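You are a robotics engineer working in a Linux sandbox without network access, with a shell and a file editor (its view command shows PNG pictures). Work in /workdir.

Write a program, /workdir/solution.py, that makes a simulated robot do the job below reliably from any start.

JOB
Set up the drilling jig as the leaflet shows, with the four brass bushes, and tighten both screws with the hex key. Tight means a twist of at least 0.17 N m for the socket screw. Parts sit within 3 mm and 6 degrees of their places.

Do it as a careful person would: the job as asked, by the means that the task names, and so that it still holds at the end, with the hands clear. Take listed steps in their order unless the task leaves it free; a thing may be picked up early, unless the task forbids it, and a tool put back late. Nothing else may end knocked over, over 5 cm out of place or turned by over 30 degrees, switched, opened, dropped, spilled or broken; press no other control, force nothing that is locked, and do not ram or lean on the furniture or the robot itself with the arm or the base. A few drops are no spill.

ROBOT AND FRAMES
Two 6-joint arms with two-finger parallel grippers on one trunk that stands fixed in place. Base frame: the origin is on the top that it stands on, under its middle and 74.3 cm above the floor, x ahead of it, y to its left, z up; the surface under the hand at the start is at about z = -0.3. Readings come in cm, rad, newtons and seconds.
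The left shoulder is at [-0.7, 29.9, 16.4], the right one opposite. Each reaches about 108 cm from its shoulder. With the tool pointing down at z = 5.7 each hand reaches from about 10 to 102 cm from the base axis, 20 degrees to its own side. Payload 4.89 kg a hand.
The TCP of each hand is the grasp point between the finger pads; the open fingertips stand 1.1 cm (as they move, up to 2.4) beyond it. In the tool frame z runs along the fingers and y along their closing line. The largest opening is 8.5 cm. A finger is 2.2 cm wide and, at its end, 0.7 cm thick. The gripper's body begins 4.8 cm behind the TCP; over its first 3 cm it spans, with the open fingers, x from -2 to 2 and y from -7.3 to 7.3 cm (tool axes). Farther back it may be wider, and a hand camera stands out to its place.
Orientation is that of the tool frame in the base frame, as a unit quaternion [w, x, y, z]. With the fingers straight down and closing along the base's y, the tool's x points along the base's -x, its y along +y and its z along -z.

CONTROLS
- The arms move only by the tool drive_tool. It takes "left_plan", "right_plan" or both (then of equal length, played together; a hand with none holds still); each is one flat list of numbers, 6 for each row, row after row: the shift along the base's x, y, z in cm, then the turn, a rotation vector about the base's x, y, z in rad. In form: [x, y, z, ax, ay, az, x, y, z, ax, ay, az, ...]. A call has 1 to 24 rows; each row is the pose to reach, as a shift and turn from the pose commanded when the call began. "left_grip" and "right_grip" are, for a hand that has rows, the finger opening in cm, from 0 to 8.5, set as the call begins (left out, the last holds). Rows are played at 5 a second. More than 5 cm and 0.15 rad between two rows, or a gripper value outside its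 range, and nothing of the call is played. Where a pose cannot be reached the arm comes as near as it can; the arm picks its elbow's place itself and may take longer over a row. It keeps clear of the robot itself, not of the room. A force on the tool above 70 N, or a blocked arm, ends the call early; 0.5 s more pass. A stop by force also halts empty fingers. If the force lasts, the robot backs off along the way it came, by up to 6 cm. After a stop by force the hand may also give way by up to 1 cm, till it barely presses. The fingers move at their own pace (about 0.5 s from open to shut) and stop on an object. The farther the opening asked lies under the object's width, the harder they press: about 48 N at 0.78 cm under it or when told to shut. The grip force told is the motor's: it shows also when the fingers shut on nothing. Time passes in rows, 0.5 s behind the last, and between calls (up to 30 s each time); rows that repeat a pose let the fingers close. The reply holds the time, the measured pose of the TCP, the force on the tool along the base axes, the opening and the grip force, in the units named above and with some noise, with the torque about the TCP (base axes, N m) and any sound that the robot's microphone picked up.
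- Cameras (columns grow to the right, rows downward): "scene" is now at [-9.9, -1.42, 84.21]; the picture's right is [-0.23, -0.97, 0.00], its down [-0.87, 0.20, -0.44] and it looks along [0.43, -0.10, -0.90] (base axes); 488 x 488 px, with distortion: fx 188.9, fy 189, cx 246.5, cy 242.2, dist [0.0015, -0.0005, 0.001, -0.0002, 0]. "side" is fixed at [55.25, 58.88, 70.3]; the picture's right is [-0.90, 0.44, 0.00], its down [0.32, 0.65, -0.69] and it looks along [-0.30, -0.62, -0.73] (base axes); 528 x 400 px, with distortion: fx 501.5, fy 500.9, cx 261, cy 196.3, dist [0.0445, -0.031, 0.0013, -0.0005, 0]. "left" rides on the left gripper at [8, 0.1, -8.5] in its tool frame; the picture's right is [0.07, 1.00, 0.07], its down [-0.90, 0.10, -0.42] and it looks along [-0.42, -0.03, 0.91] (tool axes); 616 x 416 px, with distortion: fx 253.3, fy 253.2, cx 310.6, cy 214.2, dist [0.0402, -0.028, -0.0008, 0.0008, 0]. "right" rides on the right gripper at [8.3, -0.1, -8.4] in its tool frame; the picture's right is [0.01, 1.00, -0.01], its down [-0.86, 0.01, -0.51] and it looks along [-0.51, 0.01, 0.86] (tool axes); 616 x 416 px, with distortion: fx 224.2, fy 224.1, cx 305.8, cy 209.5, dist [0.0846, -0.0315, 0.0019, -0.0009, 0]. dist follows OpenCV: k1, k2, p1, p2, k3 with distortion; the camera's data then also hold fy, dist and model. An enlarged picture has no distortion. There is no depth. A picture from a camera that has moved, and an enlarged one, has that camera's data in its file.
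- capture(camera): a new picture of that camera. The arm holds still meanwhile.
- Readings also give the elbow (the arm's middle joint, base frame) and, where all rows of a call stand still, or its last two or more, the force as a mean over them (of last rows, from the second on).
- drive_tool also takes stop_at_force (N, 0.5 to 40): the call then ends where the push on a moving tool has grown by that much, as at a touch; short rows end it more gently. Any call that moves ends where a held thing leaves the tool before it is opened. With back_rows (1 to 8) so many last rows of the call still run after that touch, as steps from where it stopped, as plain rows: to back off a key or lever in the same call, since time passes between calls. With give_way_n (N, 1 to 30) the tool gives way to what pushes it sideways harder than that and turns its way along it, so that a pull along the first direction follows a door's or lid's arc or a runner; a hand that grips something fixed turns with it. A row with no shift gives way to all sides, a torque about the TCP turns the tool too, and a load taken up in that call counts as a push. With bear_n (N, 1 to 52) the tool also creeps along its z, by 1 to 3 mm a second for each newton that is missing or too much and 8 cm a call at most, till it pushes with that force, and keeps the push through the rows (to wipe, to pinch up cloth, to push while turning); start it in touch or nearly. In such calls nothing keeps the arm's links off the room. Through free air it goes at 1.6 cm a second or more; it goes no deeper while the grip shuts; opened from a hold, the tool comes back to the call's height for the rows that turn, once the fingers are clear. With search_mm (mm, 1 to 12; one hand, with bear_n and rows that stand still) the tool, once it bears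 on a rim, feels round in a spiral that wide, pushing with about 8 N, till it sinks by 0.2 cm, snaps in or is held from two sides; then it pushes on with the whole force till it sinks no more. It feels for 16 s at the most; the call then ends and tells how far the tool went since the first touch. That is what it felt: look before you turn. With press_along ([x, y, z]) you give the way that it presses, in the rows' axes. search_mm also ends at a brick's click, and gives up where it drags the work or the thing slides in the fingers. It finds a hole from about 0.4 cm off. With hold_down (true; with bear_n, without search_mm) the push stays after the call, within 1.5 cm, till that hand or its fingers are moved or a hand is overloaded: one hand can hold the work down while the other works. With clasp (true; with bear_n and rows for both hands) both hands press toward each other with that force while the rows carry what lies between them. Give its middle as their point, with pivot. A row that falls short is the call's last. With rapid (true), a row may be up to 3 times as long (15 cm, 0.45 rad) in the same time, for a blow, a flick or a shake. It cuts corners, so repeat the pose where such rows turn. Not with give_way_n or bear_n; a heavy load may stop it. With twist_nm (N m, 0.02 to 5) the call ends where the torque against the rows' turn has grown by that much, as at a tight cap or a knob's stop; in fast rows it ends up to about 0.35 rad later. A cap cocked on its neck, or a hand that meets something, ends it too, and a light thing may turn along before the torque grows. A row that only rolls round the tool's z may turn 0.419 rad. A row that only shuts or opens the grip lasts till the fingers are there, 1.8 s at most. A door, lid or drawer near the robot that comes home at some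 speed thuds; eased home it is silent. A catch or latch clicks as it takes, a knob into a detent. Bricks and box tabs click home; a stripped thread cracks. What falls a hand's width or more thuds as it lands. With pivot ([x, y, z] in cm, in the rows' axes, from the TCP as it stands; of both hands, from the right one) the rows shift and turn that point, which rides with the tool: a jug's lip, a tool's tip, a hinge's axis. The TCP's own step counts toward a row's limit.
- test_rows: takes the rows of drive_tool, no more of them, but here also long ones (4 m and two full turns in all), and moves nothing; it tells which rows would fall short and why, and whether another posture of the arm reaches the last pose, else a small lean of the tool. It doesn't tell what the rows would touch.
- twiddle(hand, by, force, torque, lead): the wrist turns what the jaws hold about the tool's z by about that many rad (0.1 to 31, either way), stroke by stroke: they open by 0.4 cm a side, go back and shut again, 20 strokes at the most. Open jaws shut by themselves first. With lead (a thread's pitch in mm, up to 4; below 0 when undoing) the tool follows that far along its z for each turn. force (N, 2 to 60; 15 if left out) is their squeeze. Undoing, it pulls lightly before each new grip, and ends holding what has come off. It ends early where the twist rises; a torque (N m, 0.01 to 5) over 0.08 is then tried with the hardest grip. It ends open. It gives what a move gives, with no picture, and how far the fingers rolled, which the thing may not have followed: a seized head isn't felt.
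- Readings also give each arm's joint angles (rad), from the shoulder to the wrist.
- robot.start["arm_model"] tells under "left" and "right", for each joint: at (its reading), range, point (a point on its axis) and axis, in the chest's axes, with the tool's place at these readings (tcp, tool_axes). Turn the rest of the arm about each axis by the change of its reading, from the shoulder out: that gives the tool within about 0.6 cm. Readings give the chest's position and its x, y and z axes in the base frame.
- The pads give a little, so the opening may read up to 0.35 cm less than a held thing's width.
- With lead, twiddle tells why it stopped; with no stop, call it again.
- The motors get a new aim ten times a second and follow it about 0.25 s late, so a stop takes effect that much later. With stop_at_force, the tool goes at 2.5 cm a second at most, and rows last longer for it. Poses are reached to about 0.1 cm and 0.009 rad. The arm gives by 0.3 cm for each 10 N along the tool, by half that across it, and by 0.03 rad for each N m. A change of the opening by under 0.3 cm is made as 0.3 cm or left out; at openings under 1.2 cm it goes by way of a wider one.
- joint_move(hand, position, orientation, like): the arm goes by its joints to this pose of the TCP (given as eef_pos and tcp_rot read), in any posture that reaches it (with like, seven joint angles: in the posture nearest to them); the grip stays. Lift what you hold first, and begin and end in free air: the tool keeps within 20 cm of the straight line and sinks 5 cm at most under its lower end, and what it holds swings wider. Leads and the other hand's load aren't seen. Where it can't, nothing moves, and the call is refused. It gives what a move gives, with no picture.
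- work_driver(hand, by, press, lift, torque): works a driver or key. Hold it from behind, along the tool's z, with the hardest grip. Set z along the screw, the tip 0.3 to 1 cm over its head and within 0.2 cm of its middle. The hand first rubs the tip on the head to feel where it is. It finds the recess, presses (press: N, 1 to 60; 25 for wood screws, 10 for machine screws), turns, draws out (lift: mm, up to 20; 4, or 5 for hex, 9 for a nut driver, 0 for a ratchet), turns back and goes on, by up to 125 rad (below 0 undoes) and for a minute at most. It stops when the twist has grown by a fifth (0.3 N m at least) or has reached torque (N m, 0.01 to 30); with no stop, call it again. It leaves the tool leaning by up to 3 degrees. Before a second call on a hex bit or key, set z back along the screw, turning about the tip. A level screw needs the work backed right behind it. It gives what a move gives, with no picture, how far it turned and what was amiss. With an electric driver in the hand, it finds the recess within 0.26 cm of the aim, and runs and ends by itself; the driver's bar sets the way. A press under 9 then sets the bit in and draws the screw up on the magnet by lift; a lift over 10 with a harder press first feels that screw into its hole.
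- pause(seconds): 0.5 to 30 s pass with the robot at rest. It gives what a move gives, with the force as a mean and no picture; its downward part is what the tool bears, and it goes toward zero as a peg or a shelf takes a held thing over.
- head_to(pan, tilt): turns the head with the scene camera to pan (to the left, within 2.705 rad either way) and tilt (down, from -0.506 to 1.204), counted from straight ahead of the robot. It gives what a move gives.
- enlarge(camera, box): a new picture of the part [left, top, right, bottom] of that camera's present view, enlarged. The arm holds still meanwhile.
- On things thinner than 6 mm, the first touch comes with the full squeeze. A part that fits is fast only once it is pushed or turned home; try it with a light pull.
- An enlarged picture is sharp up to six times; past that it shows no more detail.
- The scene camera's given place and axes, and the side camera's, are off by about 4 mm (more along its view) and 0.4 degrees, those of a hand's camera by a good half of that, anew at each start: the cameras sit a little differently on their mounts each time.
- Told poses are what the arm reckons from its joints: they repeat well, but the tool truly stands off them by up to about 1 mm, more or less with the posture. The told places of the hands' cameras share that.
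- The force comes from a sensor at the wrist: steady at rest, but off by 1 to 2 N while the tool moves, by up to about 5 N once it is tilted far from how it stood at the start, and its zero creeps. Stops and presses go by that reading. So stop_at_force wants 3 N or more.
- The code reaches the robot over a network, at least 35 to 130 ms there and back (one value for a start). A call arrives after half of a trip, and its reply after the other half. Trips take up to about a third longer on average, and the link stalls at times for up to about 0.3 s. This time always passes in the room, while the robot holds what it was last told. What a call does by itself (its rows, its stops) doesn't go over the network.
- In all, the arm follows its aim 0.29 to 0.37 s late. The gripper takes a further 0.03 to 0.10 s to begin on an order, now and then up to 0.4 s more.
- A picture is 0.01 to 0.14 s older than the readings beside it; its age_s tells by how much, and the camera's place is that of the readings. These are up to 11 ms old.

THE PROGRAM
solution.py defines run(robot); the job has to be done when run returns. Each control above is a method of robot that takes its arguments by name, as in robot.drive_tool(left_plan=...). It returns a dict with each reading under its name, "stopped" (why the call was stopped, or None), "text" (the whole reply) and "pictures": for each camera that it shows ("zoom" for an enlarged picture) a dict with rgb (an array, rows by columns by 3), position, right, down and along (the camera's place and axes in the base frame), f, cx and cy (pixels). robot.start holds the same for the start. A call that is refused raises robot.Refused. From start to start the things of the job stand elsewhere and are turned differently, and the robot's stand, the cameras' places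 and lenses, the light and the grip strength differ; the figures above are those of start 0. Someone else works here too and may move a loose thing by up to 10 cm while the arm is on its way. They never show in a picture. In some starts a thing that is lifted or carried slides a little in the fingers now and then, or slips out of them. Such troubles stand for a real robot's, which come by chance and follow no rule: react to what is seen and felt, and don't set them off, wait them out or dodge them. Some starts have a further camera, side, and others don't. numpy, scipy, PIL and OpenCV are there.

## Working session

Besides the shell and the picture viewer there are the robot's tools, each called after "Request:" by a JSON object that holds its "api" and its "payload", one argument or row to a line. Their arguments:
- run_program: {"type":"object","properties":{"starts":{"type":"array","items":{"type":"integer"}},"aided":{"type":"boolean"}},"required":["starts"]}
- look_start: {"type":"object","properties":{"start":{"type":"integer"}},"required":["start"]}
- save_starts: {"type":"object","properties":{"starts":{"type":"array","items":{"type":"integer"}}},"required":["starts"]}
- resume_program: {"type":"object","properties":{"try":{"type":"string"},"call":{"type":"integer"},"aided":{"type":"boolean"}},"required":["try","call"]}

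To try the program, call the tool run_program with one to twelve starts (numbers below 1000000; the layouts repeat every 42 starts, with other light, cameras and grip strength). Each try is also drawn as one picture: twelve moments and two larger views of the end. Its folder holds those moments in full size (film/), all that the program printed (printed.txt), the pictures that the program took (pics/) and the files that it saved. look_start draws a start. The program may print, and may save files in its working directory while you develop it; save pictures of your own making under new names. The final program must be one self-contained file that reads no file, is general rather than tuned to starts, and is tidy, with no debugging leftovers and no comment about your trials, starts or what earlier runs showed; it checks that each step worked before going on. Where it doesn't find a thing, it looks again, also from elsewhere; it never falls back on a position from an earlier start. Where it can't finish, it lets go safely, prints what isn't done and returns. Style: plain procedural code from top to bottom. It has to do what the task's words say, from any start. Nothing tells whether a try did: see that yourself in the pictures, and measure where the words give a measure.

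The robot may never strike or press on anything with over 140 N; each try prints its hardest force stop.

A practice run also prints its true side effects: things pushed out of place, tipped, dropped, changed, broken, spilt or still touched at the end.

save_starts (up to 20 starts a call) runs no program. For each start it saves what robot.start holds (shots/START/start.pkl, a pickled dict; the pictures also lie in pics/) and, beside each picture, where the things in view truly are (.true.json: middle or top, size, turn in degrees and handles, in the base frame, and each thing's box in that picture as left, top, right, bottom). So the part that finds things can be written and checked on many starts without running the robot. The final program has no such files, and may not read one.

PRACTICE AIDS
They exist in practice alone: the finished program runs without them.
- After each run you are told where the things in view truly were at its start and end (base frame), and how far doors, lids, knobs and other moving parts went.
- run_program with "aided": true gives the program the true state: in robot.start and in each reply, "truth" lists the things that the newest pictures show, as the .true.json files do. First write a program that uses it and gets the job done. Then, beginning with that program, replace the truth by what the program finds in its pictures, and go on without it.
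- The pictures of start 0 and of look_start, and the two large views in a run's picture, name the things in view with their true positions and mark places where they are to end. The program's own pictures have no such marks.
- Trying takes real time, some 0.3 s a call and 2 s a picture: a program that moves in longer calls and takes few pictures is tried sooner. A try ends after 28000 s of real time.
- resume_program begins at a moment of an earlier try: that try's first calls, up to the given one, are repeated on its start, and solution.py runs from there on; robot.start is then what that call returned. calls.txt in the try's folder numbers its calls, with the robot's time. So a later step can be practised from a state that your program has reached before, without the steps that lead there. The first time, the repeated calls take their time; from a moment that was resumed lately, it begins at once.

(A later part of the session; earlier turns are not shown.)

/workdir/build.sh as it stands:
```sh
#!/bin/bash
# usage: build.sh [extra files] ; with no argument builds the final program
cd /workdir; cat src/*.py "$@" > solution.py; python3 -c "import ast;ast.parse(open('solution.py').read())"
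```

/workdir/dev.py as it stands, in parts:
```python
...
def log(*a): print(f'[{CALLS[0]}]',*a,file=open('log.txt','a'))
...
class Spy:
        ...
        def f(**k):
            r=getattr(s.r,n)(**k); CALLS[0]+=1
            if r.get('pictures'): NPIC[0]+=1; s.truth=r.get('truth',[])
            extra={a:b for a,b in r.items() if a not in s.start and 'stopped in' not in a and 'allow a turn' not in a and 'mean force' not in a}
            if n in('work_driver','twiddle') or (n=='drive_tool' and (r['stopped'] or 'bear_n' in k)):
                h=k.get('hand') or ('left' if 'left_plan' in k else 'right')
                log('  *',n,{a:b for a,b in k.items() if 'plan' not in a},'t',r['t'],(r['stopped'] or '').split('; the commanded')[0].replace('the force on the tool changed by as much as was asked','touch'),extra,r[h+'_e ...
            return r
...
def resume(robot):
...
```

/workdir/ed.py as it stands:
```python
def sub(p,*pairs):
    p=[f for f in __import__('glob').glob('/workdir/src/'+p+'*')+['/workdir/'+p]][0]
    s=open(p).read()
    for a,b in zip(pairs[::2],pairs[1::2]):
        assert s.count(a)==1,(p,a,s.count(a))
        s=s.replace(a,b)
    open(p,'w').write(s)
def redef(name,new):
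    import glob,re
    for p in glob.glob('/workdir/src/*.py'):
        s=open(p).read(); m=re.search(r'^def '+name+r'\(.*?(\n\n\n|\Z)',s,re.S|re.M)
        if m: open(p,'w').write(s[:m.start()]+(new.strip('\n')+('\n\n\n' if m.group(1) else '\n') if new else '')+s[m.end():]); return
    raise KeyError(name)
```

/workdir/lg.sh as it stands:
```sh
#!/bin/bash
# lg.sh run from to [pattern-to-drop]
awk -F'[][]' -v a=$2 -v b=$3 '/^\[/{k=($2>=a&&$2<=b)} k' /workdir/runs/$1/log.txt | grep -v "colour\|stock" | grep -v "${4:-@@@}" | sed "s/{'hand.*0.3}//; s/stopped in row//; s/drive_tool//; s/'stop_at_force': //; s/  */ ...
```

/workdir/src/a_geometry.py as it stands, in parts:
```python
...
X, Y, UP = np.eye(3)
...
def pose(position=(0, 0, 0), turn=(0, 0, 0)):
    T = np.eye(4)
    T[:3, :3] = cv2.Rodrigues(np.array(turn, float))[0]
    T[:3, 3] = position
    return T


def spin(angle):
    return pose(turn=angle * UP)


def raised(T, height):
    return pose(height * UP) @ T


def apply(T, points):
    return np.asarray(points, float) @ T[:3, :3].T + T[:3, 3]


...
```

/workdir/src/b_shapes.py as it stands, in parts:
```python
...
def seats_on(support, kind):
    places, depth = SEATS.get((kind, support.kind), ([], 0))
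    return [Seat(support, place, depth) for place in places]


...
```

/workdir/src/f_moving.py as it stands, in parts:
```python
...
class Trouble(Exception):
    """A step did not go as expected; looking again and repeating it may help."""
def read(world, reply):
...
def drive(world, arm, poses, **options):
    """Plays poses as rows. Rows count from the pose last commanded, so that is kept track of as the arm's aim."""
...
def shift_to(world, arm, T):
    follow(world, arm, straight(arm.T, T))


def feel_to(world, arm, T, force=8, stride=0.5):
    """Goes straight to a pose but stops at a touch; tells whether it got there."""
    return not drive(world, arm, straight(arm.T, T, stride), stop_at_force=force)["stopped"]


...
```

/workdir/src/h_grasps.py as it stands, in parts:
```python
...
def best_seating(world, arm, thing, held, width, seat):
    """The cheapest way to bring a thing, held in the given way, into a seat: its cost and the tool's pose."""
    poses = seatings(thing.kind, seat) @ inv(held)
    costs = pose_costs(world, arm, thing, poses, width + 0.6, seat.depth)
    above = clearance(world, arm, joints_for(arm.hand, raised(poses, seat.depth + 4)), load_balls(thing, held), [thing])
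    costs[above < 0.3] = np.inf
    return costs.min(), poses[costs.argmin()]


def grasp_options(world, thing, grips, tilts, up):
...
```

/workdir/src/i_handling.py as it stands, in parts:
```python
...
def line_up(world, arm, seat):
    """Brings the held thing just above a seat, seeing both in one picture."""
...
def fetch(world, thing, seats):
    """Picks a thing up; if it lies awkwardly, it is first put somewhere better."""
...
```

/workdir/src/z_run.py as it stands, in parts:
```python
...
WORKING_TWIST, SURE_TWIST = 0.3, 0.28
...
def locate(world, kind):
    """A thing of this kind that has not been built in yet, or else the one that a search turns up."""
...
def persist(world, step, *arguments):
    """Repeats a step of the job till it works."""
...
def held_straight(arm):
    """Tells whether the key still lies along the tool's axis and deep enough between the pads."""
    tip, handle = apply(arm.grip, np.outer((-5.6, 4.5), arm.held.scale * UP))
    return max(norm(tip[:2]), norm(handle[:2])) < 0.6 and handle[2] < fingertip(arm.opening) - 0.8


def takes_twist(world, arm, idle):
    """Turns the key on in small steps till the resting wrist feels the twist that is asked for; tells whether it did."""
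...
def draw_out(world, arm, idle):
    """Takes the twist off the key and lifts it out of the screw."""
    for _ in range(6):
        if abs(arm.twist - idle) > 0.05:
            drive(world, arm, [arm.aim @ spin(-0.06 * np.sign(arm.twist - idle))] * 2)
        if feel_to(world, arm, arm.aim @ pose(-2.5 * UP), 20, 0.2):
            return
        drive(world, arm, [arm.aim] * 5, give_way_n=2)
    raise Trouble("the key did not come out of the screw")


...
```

```bash
cd /workdir && cp src/z_run.py exp/z_run_workdriver.py && python3 - <<'E'
from ed import *
redef('tighten','''
def stroke(world, arm, middle, idle):
    """Sets the key into the screw, turns it by a third of a turn and draws it out; tells whether the screw is tight."""
    axis = pose(apply(middle @ arm.grip, -5.6 * arm.held.scale * UP))
    poses = [axis @ spin(angle) @ inv(axis) @ middle for angle in np.linspace(np.pi / 3, -np.pi / 3, 49)]
    shift_to(world, arm, poses[0])
    feel_to(world, arm, raised(poses[0], -1.6), 4, 0.1)
    tight = False
    for part in (poses[1:25], poses[25:]):
        if drive(world, arm, [raised(T, arm.aim[2, 3] - T[2, 3]) for T in part], bear_n=6, twist_nm=0.15)["stopped"]:
            tight = takes_twist(world, arm, idle)
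            break
    draw_out(world, arm, idle)
    return tight


def tighten(world, seat):
    """Turns a screw with the key till it takes the twist."""
    for _ in range(8):
        arm = world.arms[0] if world.arms[0].held else fetch(world, locate(world, "key"), [seat])
        line_up(world, arm, seat)
        if not held_straight(arm):
            raise Trouble("the key lies askew in the fingers")
        middle, idle = arm.aim, arm.twist
        log("   tip", apply(arm.grip, -5.6 * world.scale * UP), middle[:3, 3], idle)
        if any(stroke(world, arm, middle, idle) for _ in range(6)):
            return
    raise Trouble("the screw does not come tight")
''')
sub('h_','''    costs[above < 0.3] = np.inf
''','''    costs[above < 0.3] = np.inf
    if thing.kind == "key":
        costs = np.max([np.roll(costs, k) for k in range(-4, 5)], 0)
''')
sub('z_','pose(-2.5 * UP), 20, 0.2)','pose(-1.5 * UP), 20, 0.2)')
E
cat > exp/e23.py <<'E'
RUNS=['040']
def run2(robot):
    robot=Spy(robot); world=resume(robot)
    plate=[t for t in world.things if t.kind=='plate'][0]
    for seat in seats_on(plate, "key"):
        tighten(world, seat)
    persist(world, put_key_back)
E
./build.sh dev.py exp/e23.py
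```

```text
(no output)
```

Request:
{"api": "resume_program", "payload": {
  "try": "040_start12",
  "call": 305,
  "aided": true
}}

```text
start 12: the program ran to its end; ended at 1014 s after 277 calls; force stops 0; side effects: none; picture: runs/041_start12/film.png
truly, at the start (base frame, cm): jig fence middle [19.2, 33.6, 0.2], turned -135.0 degrees; side stop middle [20.9, 13.6, 0.3], turned -94.0 degrees; bush plate middle [43.9, 20.5, 0.1], turned 80.0 degrees; brass bush middle [21.2, -26.5, 3.6], turned 146.0 degrees; brass bush middle [21.0, -30.6, 3.6], turned -13.0 degrees; brass bush middle [20.9, -34.6, 3.6], turned -155.0 degrees; brass bush middle [20.7, -38.6, 3.6], turned -49.0 degrees; socket screw middle [20.4, -10.4, 0.0], turned 124.0 degrees; socket screw middle [39.1, -14.5, 0.0], turned 105.0 degrees; leaflet middle [56.8, -7.2, 12.6], turned -93.0 degrees; hex key middle [32.7, -30.1, 5.6], turned -93.0 degrees; black bush middle [26.1, -30.8, 3.6], turned -93.0 degrees; black bush middle [26.2, -26.8, 3.6], turned -93.0 degrees; bush holder middle [26.5, -32.8, 1.5], turned -93.0 degrees
truly, at the end (base frame, cm): jig fence middle [34.4, -3.6, 2.0], turned 86.0 degrees; side stop middle [27.5, 5.0, 2.1], turned -95.0 degrees; bush plate middle [33.1, -3.5, 3.3], turned -94.0 degrees; brass bush middle [21.2, -26.5, 3.6], turned 146.0 degrees; brass bush middle [21.0, -30.6, 3.6], turned -13.0 degrees; brass bush middle [20.9, -34.6, 3.6], turned -155.0 degrees; brass bush middle [20.7, -38.6, 3.6], turned -49.0 degrees; socket screw middle [34.2, -5.8, 2.6], turned 158.0 degrees; socket screw middle [34.5, -1.4, 2.6], turned 25.0 degrees; hex key middle [32.4, -30.2, 5.6], turned -92.0 degrees; black bush middle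 [26.1, -30.8, 3.6], turned -93.0 degrees; black bush middle [26.2, -26.8, 3.6], turned -93.0 degrees; bush holder middle [26.5, -32.8, 1.5], turned -93.0 degrees; leaflet middle [56.8, -7.2, 12.6], turned -93.0 degrees
```

```bash
cd /workdir && W=260 ./lg.sh 041_start12 330 445 "measure_grip\|install\|free_hand\|^\[[0-9]*\] TROUBLE\|look_at\|forget\|> \[\]" | sed "s/{'bear_n': 6, 'twist_nm': 0.15}/B/; s/(left hand)//; s/0\././g"| head -60
```

```text
[330] sight [np.int64(99), np.int64(99), np.int64(101)]
[333] off [ .08 -. -2. -.07 .33 -. ] <plate [33.14 -3.46 3.36] yaw -94.4 tilt .0 m.75 s.76>
[336] off [-.01 .04 -1.05 -.1 .29 -. ] <plate [33.15 -3.44 3.38] yaw -94.4 tilt .0 m.73 s.72>
[338] tip [ .01 -.04 8.94] [34.52 -1.34 14.53] .02
[341] * {4} t 462.5 5 : touch {} [34.49, -1.3, 14.32] F [-.7, -.7, .7] M [.11, -.09, .02] 7.24
[342] * B t 467.9 {} [34.59, -1.34, 14.3] F [.9, .4, 4.7] M [.09, -.07, .02] 7.24
[343] * B t 473.4 {} [34.51, -1.35, 13.82] F [-1.1, .3, 5.6] M [.04, .0, .02] 7.24
[347] * {4} t 482.6 6 : touch {} [34.55, -1.37, 14.3] F [.3, -.5, .9] M [.05, .05, .01] 7.24
[348] * B t 488.1 {} [34.53, -1.33, 14.28] F [-.4, .1, 4.6] M [.06, .06, .01] 7.24
[349] * B t 493.6 {} [34.53, -1.32, 14.27] F [.5, 1.8, 6.9] M [.14, -.08, .01] 7.24
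[353] * {4} t 502.6 5 : touch {} [34.55, -1.33, 14.27] F [-.1, -.4, .5] M [.05, -.01, .01] 7.24
[354] * B t 508.1 {} [34.61, -1.4, 14.24] F [-.8, .3, 5.5] M [.11, .04, .01] 7.24
[355] * B t 513.6 {} [34.51, -1.28, 13.75] F [-1.5, -.1, 5.9] M [-.04, .08, .03] 7.24
[359] * {4} t 522.9 6 : touch {} [34.47, -1.29, 14.22] F [.1, -.6, .8] M [.06, -.01, .01] 7.24
[360] * B t 528.4 {} [34.47, -1.37, 14.12] F [-.6, -1.5, 5.1] M [-.07, .07, .03] 7.24
[361] * B t 533.9 {} [34.47, -1.32, 14.11] F [-3.3, -.3, 6.0] M [.04, .31, .01] 7.24
[365] * {4} t 543.4 7 : touch {} [34.58, -1.34, 14.18] F [-.1, -.3, .3] M [.03, -.01, .01] 7.24
[366] * B t 548.9 {} [34.52, -1.37, 13.7] F [-.6, -2.2, 4.9] M [-.05, .09, .02] 7.24
[367] * B t 554.3 {} [34.47, -1.31, 13.68] F [-1.8, -.5, 5.6] M [.06, .12, .02] 7.24
[371] * {4} t 564.8 12 : touch {} [34.51, -1.35, 13.67] F [-.2, -1.1, .6] M [.06, -.06, .03] 7.24
[372] * B t 573.9 {} [34.5, -1.42, 13.66] F [-3.9, -1.9, 5.1] M [-.18, .26, .02] 7.24
[373] * B t 579.4 {} [34.47, -1.23, 13.61] F [-3.8, -1.7, 3.8] M [-.02, .35, .01] 7.24
[386] sight [np.int64(100), np.int64(101), np.int64(100)]
[389] off [ .03 -.01 -2.09 .22 .05 . ] <plate [33.13 -3.48 3.39] yaw -94.3 tilt .0 m.72 s.71>
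[392] off [ .08 -.03 -.94 .22 -.05 . ] <plate [33.18 -3.47 3.41] yaw -94.2 tilt .0 m.71 s.67>
[394] tip [.02 .02 9.8 ] [34.55 -1.34 15.42] .01
[397] * {4} t 601.3 16 : touch {} [34.57, -1.39, 14.26] F [-.4, -.9, 1.0] M [.1, -.05, .01] 7.24
[398] * B t 606.8 {} [34.54, -1.42, 14.24] F [-1.1, -2.5, 5.2] M [-.18, .0, .03] 7.24
[399] * B t 612.2 {} [34.46, -1.33, 14.2] F [-3.9, -2.3, 7.4] M [-.16, .27, .02] 7.24
[403] * {4} t 623.4 15 : touch {} [34.54, -1.41, 14.24] F [-.1, -.3, .3] M [-.01, .0, .02] 7.24
[404] * B t 628.8 {} [34.52, -1.46, 14.22] F [-2.9, -2.3, 5.6] M [-.22, .33, .01] 7.24
[405] * B t 634.3 {} [34.54, -1.29, 14.19] F [-3.6, -3.5, 5.3] M [-.16, .32, .02] 7.24
[409] * {4} t 645.6 16 : touch {} [34.55, -1.44, 14.16] F [-.1, -.5, .7] M [-.02, .01, .02] 7.24
[410] * B t 651.1 {} [34.57, -1.35, 14.16] F [-.8, -2.7, 4.9] M [-.28, .16, .03] 7.24
[411] * B t 656.6 {} [34.49, -1.34, 14.12] F [-3.1, -2.7, 5.3] M [-.17, .36, .02] 7.24
[415] * {4} t 668.0 17 : touch {} [34.51, -1.36, 14.14] F [-1.1, -.2, .6] M [.01, .06, .02] 7.24
[416] * B t 673.5 {} [34.55, -1.37, 14.11] F [-2.8, -3.1, 5.0] M [-.14, .11, .02] 7.24
[417] * B t 679.1 {} [34.53, -1.29, 14.08] F [-3.6, -1.6, 5.2] M [-.12, .36, .02] 7.24
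[421] * {4} t 69.5 16 : touch {} [34.56, -1.36, 14.07] F [-.4, -.8, 1.2] M [-.06, -.03, .02] 7.24
[422] * B t 695.9 {} [34.54, -1.32, 14.04] F [-1.2, -1.8, 5.5] M [-.13, .07, .02] 7.24
[423] * B t 699.0 10 : the torque grew by the amount asked {} [34.51, -1.41, 14.04] F [.4, -.1, .6] M [-.1, .03, .01] 7.24
[432] twist .32 .01 8
[434] tighten seat(plate,[34.55 -1.34 1.37]) -> None
```

```bash
cd /workdir && W=260 ./lg.sh 041_start12 445 560 | grep -a "bear\|twist\|tip" | sed "s/.*{} \[//; s/\] F.*//" | awk '{printf "%s ", $3}'; echo; python3 - <<'E'
from ed import *
redef('tighten','''
def tighten(world, seat):
    """Turns a screw till it takes the twist. Where the driver routine misses the socket, plain strokes get a turn."""
    missed = False
    for _ in range(10):
        arm = world.arms[0] if world.arms[0].held else fetch(world, locate(world, "key"), [seat])
        line_up(world, arm, seat)
        if not held_straight(arm):
            raise Trouble("the key lies askew in the fingers")
        middle, idle = arm.aim, arm.twist
        log("   tip", apply(arm.grip, -5.6 * world.scale * UP), middle[:3, 3], idle)
        if missed:
            missed, tight = False, any(stroke(world, arm, middle, idle) for _ in range(6))
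        else:
            why = str(read(world, world.robot.work_driver(hand=arm.hand, by=40, press=10, lift=5, torque=WORKING_TWIST))["stopped"])
            arm.aim = arm.T
            missed, tight = "recess" in why, "twist" in why and takes_twist(world, arm, idle)
            draw_out(world, arm, idle)
        if tight:
            return shift_to(world, arm, raised(arm.T, 2))
    raise Trouble("the screw does not come tight")
''')
E
grep -a " cal " runs/040*/log.txt | sed 's/log.txt//; s/  */ /g; s/0\././g; s/tilt .0//' | cut -c10-140; python3 - <<'E'
from lib import *
for r,a,b in (('040_start15',112,145),('040_start16',135,163)): print([int(f[-7:-4]) for f in sorted(glob.glob(f'runs/{r}/v*.pkl')) if a<int(f[-7:-4])<b])
E
```

```text
[-0.05 14.81 14.43 14.8 14.76 14.76 14.35 14.3 14.31 14.29 14.26 14.66 14.65 [-0.05 14.21 14.19 14.18 14.15 14.13 14.11 14.09 14.08 14.81 14.54 14.57 14.44 0.31 
start10/:[43] cal <jig [25.3 3.09 .62] yaw -86.2  m.83 s.94> .9423 [ .05 -.04 -.08 -.21 .13 .03]
start10/:[174] cal <plate [28.09 3.37 3.36] yaw -86.1  m.94 s.89> .9423 [-.02 .25 -.33 .12 .06 -.42]
start12/:[41] cal <jig [3.1 -3.32 .38] yaw -94.4  m.80 s.92> 1.0085 [-.19 -.01 -.09 -.07 -.02 -.18]
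start12/:[275] cal <plate [33.12 -3.49 3.33] yaw -94.3  m.93 s.89> 1.0085 [-.24 -.04 .03 .11 -.17 -.07]
start14/:[41] cal <jig [32.2 .12 .4 ] yaw -85.7  m.81 s.91> 1.0519 [-.07 .25 .01 -.35 -.28 .14]
start14/:[139] cal <jig [32.24 .13 .36] yaw -85.6  m.81 s.48> 1.0519 [ .09 -.08 .28 .38 -.13 -.26]
start15/:[41] cal <jig [29.72 .54 .58] yaw -87.9  m.84 s.94> 1.0208 [ .03 .05 -.56 -.2 .06 -.24]
start15/:[144] cal <jig [29.76 -.01 .61] yaw -88.1  m.39 s.51> 1.0208 [-.47 .26 -.71 .62 .38 -.08]
start15/:[173] cal <jig [29.82 .56 .63] yaw -88.2  m.85 s.55> 1.0208 [-.15 -.03 -.24 .12 -.05 .07]
start16/:[47] cal <jig [33.76 -8.79 .59] yaw -83.8  m.85 s.96> .9325 [-.12 -.43 .05 -.25 -.17 .07]
start16/:[162] cal <jig [32.88 -8.88 .62] yaw -83.8  m.40 s.51> .9325 [-.37 -.04 .02 -.1 .33 .13]
start16/:[189] cal <jig [33.82 -8.76 .62] yaw -83.7  m.77 s.56> .9325 [-.07 .07 .22 -.01 -.11 -.28]
start17/:[48] cal <jig [ 33.96 -32.94 -.03] yaw -83.2  m.84 s.89> 1.0498 [-.21 -.14 -.03 .02 -.02 -.2 ]
start17/:[262] cal <plate [ 37.05 -32.57 3.02] yaw -83.8  m.96 s.84> 1.0498 [-.1 .03 .46 -.18 -.12 .05]
start2/:[52] cal <jig [ 3.12 -47.82 .57] yaw -87.9  m.78 s.89> 1.0624 [ .1 -.15 -.18 .06 -.08 .11]
start2/:[119] cal <jig [ 3.14 -47.83 .63] yaw -88.1  m.78 s.65> 1.0624 [-.06 -.01 -.29 .05 .06 .32]
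start5/:[41] cal <jig [23.36 5.83 .24] yaw -9.7  m.83 s.94> .9230 [ .14 .01 .53 .14 -.19 .22]
start5/:[77] cal <jig [23.37 5.82 .22] yaw -9.7  m.82 s.97> .9230 [-.19 -.15 -.24 -.19 -.03 .15]
start7/:[41] cal <jig [29.32 1.6 .57] yaw -86.6  m.83 s.92> 1.0659 [ .04 .03 .12 .04 .1 -.02]
start7/:[77] cal <jig [29.26 1.6 .6 ] yaw -86.6  m.81 s.88> 1.0659 [ .13 .04 .27 -.15 .12 -.11]
start8/:[45] cal <jig [27.58 1.98 .01] yaw -88.8  m.78 s.90> 1.0555 [-.25 -.14 .02 -.03 .12 -.12]
[121, 124, 127, 130, 133, 136, 139, 144]
[139, 142, 145, 150, 153, 156, 159, 162]
```

```bash
cd /workdir && wc -l src/*.py && cat build.sh && cat src/a_geometry.py src/b_shapes.py
```

```text
  101 src/a_geometry.py
  120 src/b_shapes.py
  199 src/c_vision.py
  181 src/d_arm.py
  196 src/e_finding.py
  105 src/f_moving.py
  234 src/g_looking.py
  161 src/h_grasps.py
  218 src/i_handling.py
  215 src/z_run.py
 1730 total
#!/bin/bash
# usage: build.sh [extra files] ; with no argument builds the final program
cd /workdir; cat src/*.py "$@" > solution.py; python3 -c "import ast;ast.parse(open('solution.py').read())"
"""Sets up the drilling jig: fence, side stop, bush plate, two screws (tightened), four brass bushes.

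Lengths are in cm and angles in rad; poses are 4 x 4 matrices in the base frame. Things are found by
matching the edges of small solid models to the pictures, and the same models keep the arms clear.
"""
import contextlib
import functools
import itertools
from collections import namedtuple
from types import SimpleNamespace

import cv2
import numpy as np
from numpy.linalg import inv, norm
from scipy.sparse.csgraph import dijkstra
from scipy.spatial.transform import Rotation

X, Y, UP = np.eye(3)
HANDS = ("left", "right")


# ---------------------------------------------------------------- poses and solids

def pose(position=(0, 0, 0), turn=(0, 0, 0)):
    T = np.eye(4)
    T[:3, :3] = cv2.Rodrigues(np.array(turn, float))[0]
    T[:3, 3] = position
    return T


def spin(angle):
    return pose(turn=angle * UP)


def raised(T, height):
    return pose(height * UP) @ T


def apply(T, points):
    return np.asarray(points, float) @ T[:3, :3].T + T[:3, 3]


def unit(v):
    return v / np.maximum(norm(v, axis=-1, keepdims=True), 1e-9)


def step_between(A, B):
    """The shift and the rotation vector, in base axes, that take pose A to pose B."""
    return np.r_[B[:3, 3] - A[:3, 3], Rotation.from_matrix(B[:3, :3] @ A[:3, :3].T).as_rotvec()]


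def stepped(A, step):
    B = pose(turn=step[3:]) @ A
    B[:3, 3] = A[:3, 3] + step[:3]
    return B


# A box, or a cylinder along its z, grown on all sides by pad.
Solid = namedtuple("Solid", "T half round pad")


def box(centre, size, turn=(0, 0, 0), rounding=0.0):
    return Solid(pose(centre, turn), np.array(size) / 2 - rounding, False, rounding)


def peg(x, y, low, high, width):
    return Solid(pose((x, y, (low + high) / 2)), np.array([width, width, high - low]) / 2, True, 0.0)


def capsule(a, b, radius):
    a, b = np.array(a, float), np.array(b, float)
    along = unit(b - a)
    T = pose((a + b) / 2, unit(np.cross(UP, along)) * np.arccos(np.clip(along[2], -1, 1)))
    return Solid(T, norm(b - a) / 2 * UP, True, radius)


def distance(solid, points):
    p = np.abs((points - solid.T[:3, 3]) @ solid.T[:3, :3])
    x, y, z = p[..., 0], p[..., 1], p[..., 2] - solid.half[2]
    x, y = (np.hypot(x, y) - solid.half[0], -99.0) if solid.round else (x - solid.half[0], y - solid.half[1])
    outside = np.sqrt(np.maximum(x, 0) ** 2 + np.maximum(y, 0) ** 2 + np.maximum(z, 0) ** 2)
    return outside + np.minimum(np.maximum(np.maximum(x, y), z), 0) - solid.pad


def hidden(points, eye, solids, grow=0.0):
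    """Tells for each point whether a solid stands between it and the eye."""
    out = np.zeros(len(points), bool)
    for solid in solids:
        half = solid.half + solid.pad * (np.array([1, 1, 0.6]) if solid.round else 0.6) + grow
        e = (eye - solid.T[:3, 3]) @ solid.T[:3, :3]
        d = (points - eye) @ solid.T[:3, :3] + 1e-9
        first, second = (-half - e) / d, (half - e) / d
        enter, leave = np.minimum(first, second).max(1), np.maximum(first, second).min(1)
        if solid.round:
            a, b = (d[:, :2] ** 2).sum(1), d[:, :2] @ e[:2]
            root = np.sqrt(np.maximum(b * b - a * (e[:2] @ e[:2] - half[0] ** 2), 0))
            enter, leave = np.maximum(enter, (-b - root) / a), np.minimum(leave, (root - b) / a)
        out |= np.maximum(enter, 0) < np.minimum(leave, 1)
    return out


# ---------------------------------------------------------------- the things, at their nominal size

# holes: (x, y, z, width) of each rim. turns: how often the look repeats in one turn about the thing's z.
# step: the grain of a search for it. bulk: further solids that are in the way but are not looked for.
Shape = namedtuple("Shape", "solids holes turns step bulk", defaults=[[]])

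# Where a thing belongs: its place in the frame of the support, and how far it slides down to get there.
Seat = namedtuple("Seat", "support place depth")

PIN_X, SCREW_X, PIN_Y, JIG_TOP = 6.6, 2.2, 4.22, 0.9
STOP_X, STOP_Y = -8.0, -3.27
PLATE_PIN_Y = 1.2
PLATE_SEATS = [(x, -1.7) for x in (-2.95, 2.95, -5.65, 5.65)]
HOLDER_SEATS = [(x, y) for y in (-5.5, -0.5) for x in (-6, -2, 2, 6)]
KEY_SEAT = (-3.0, 6.0)
THREAD_PITCH = 0.125
ROW = [(-PIN_X, 0.87), (-SCREW_X, 0.91), (SCREW_X, 0.91), (PIN_X, 0.87)]
SHAPES = {
    "jig": Shape([box((0, 0, 0), (22, 13.4, 2 * JIG_TOP))]
                 + [peg(x, PIN_Y, JIG_TOP, JIG_TOP + 3.0, 0.8) for x in (-PIN_X, PIN_X)]
                 + [peg(STOP_X, STOP_Y + y, JIG_TOP, JIG_TOP + 1.4, 0.6) for y in (-1.5, 1.5)],
                 [(x, PIN_Y, JIG_TOP, 0.92) for x in (-SCREW_X, SCREW_X)], 1, 0.4, [box((0, 0, -0.45), (25.6, 2.4, 0.9))]),
    "fence": Shape([box((0, 0, 0), (20, 3.2, 1.4))], [(x, 0, z, d) for x, d in ROW for z in (-0.7, 0.7)], 2, 0.3),
    "stop": Shape([box((0, 0, 0), (2.2, 5.6, 1.6))], [(0, y, z, 0.73) for y in (-1.5, 1.5) for z in (-0.8, 0.8)], 2, 0.25),
    "plate": Shape([box((0, 0, 0), (15.6, 5.6, 1.2))],
                   [(x, PLATE_PIN_Y, 0.6, d) for x, d in ROW] + [(x, y, 0.6, 1.08) for x, y in PLATE_SEATS], 1, 0.3),
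    "screw": Shape([peg(0, 0, 1.3, 2.0, 1.29), peg(0, 0, -1.95, 1.3, 0.78)], [(0, 0, -2.1, 0.52), (0, 0, 2.1, 0.72), (0, 0, 2.1, 1.14)], 1, 0.15),
    "bush": Shape([peg(0, 0, -0.05, 1.03, 1.6), peg(0, 0, -1.05, -0.05, 1.0)], [(0, 0, 1.15, 1.4), (0, 0, 1.15, 0.5), (0, 0, -1.15, 0.4)], 1, 0.15),
    "key": Shape([box((0, 0, 4.5), (7.2, 1.98, 2.2), rounding=0.45), peg(0, 0, 2.2, 3.6, 1.2), peg(0, 0, -5.6, 2.2, 0.69)], [], 2, 0.25),
    "holder": Shape([box((0, 0, 0), (16, 16, 4))], [(x, y, 2, 1.0) for x, y in HOLDER_SEATS] + [(*KEY_SEAT, 2, 0.87)], 1, 0.4),
    "leaflet": Shape([box((0, -2.2, 12.8), (40, 0.1, 28.3), (-0.49, 0, 0))], [], 1, 0.8,
                     [box((0, -2.2, 12.8), (41.6, 1.2, 30), (-0.49, 0, 0)), box((0, 6, 9), (41.6, 7, 18)), box((0, 0, 0), (41, 19, 0.2))]),
}
SHAPES["other bush"] = SHAPES["bush"]

# For a kind of thing and a kind of support: the places, and their depth.
SEATS = {
    ("fence", "jig"): ([(0, PIN_Y, JIG_TOP + 0.7)], 3.0),
    ("stop", "jig"): ([(STOP_X, STOP_Y, JIG_TOP + 0.8)], 1.4),
    ("plate", "jig"): ([(0, PIN_Y - PLATE_PIN_Y, JIG_TOP + 2.0)], 1.6),
    ("screw", "plate"): ([(x, PLATE_PIN_Y, -0.3) for x in (-SCREW_X, SCREW_X)], 3.0),
    ("bush", "plate"): ([(x, y, 0.65) for x, y in PLATE_SEATS], 1.1),
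    ("bush", "holder"): ([(x, y, 2.05) for x, y in HOLDER_SEATS], 1.1),
    ("key", "holder"): ([(*KEY_SEAT, 4.0)], 3.6),
    ("key", "plate"): ([(x, PLATE_PIN_Y, 6.9) for x in (-SCREW_X, SCREW_X)], 0.6),
}


def new_thing(kind, T, scale):
    return SimpleNamespace(identity=object(), kind=kind, T=T, scale=scale, seat=None)


def solids_of(thing):
    out = []
    for solid in SHAPES[thing.kind].solids + SHAPES[thing.kind].bulk:
        T = solid.T.copy()
        T[:3, 3] *= thing.scale
        out.append(solid._replace(T=thing.T @ T, half=solid.half * thing.scale, pad=solid.pad * thing.scale))
    return out


def solids_around(world, *spare):
    return [solid for thing in world.things if thing not in spare for solid in solids_of(thing)]


def seats_on(support, kind):
    places, depth = SEATS.get((kind, support.kind), ([], 0))
    return [Seat(support, place, depth) for place in places]


def occupant(world, seat):
    return next((thing for thing in world.things if thing.seat == seat), None)


def seat_pose(seat):
    return seat.support.T @ pose(seat.support.scale * np.array(seat.place))


def outline(thing, eye, spacing):
    """Points and directions, in the thing's own frame at nominal size, along the edges that the eye sees."""
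    shape = SHAPES[thing.kind]
    eye = apply(inv(thing.T), eye) / thing.scale
    points, directions = [], []

    def edge(a, b):
        count = int(np.clip(norm(b - a) / spacing, 2, 40))
        points.append(np.linspace(a, b, count + 2)[1:-1])
        directions.append(np.tile(unit(b - a), (count, 1)))

    def rim(centre, radius):
        a = np.linspace(0, 2 * np.pi, int(np.clip(2 * np.pi * radius / spacing, 12, 32)), endpoint=False)
        ring = np.c_[np.cos(a), np.sin(a), 0 * a]
        points.append(centre + radius * ring)
        directions.append(np.cross(UP, ring))

    for solid in shape.solids:
        centre, half = solid.T[:3, 3], solid.half
        if solid.round:
            rim(centre - half * UP, half[0])
            rim(centre + half * UP, half[0])
            to_eye = (eye - centre) * [1, 1, 0]
            sine = min(half[0] / max(norm(to_eye), 1e-6), 1)
            for side in (-1, 1):
                out = half[0] * (sine * unit(to_eye) + side * np.sqrt(1 - sine ** 2) * np.cross(UP, unit(to_eye)))
                edge(centre + out - half * UP, centre + out + half * UP)
        else:
            for axis, a, b in itertools.product(range(3), (-1, 1), (-1, 1)):
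                corners = np.roll([[-1, a, b], [1, a, b]], axis, 1)
                grazed = unit(np.cross(np.eye(3)[axis], apply(inv(solid.T), eye) - corners[0] * (half + 0.7 * solid.pad)))
                grazed *= np.sign(grazed @ corners[0])
                if not solid.pad or (grazed * corners[0]).min() > -1e-6:
                    edge(*apply(solid.T, corners * half + solid.pad * grazed))
    for *centre, width in shape.holes:
        rim(np.array(centre), width / 2)
    points, directions = np.vstack(points), np.vstack(directions)
    keep = ~hidden(points, eye, shape.solids, -0.004)
    keep &= norm(np.cross(directions, unit(points - eye)), axis=1) > 0.3
    return points[keep], directions[keep]
```

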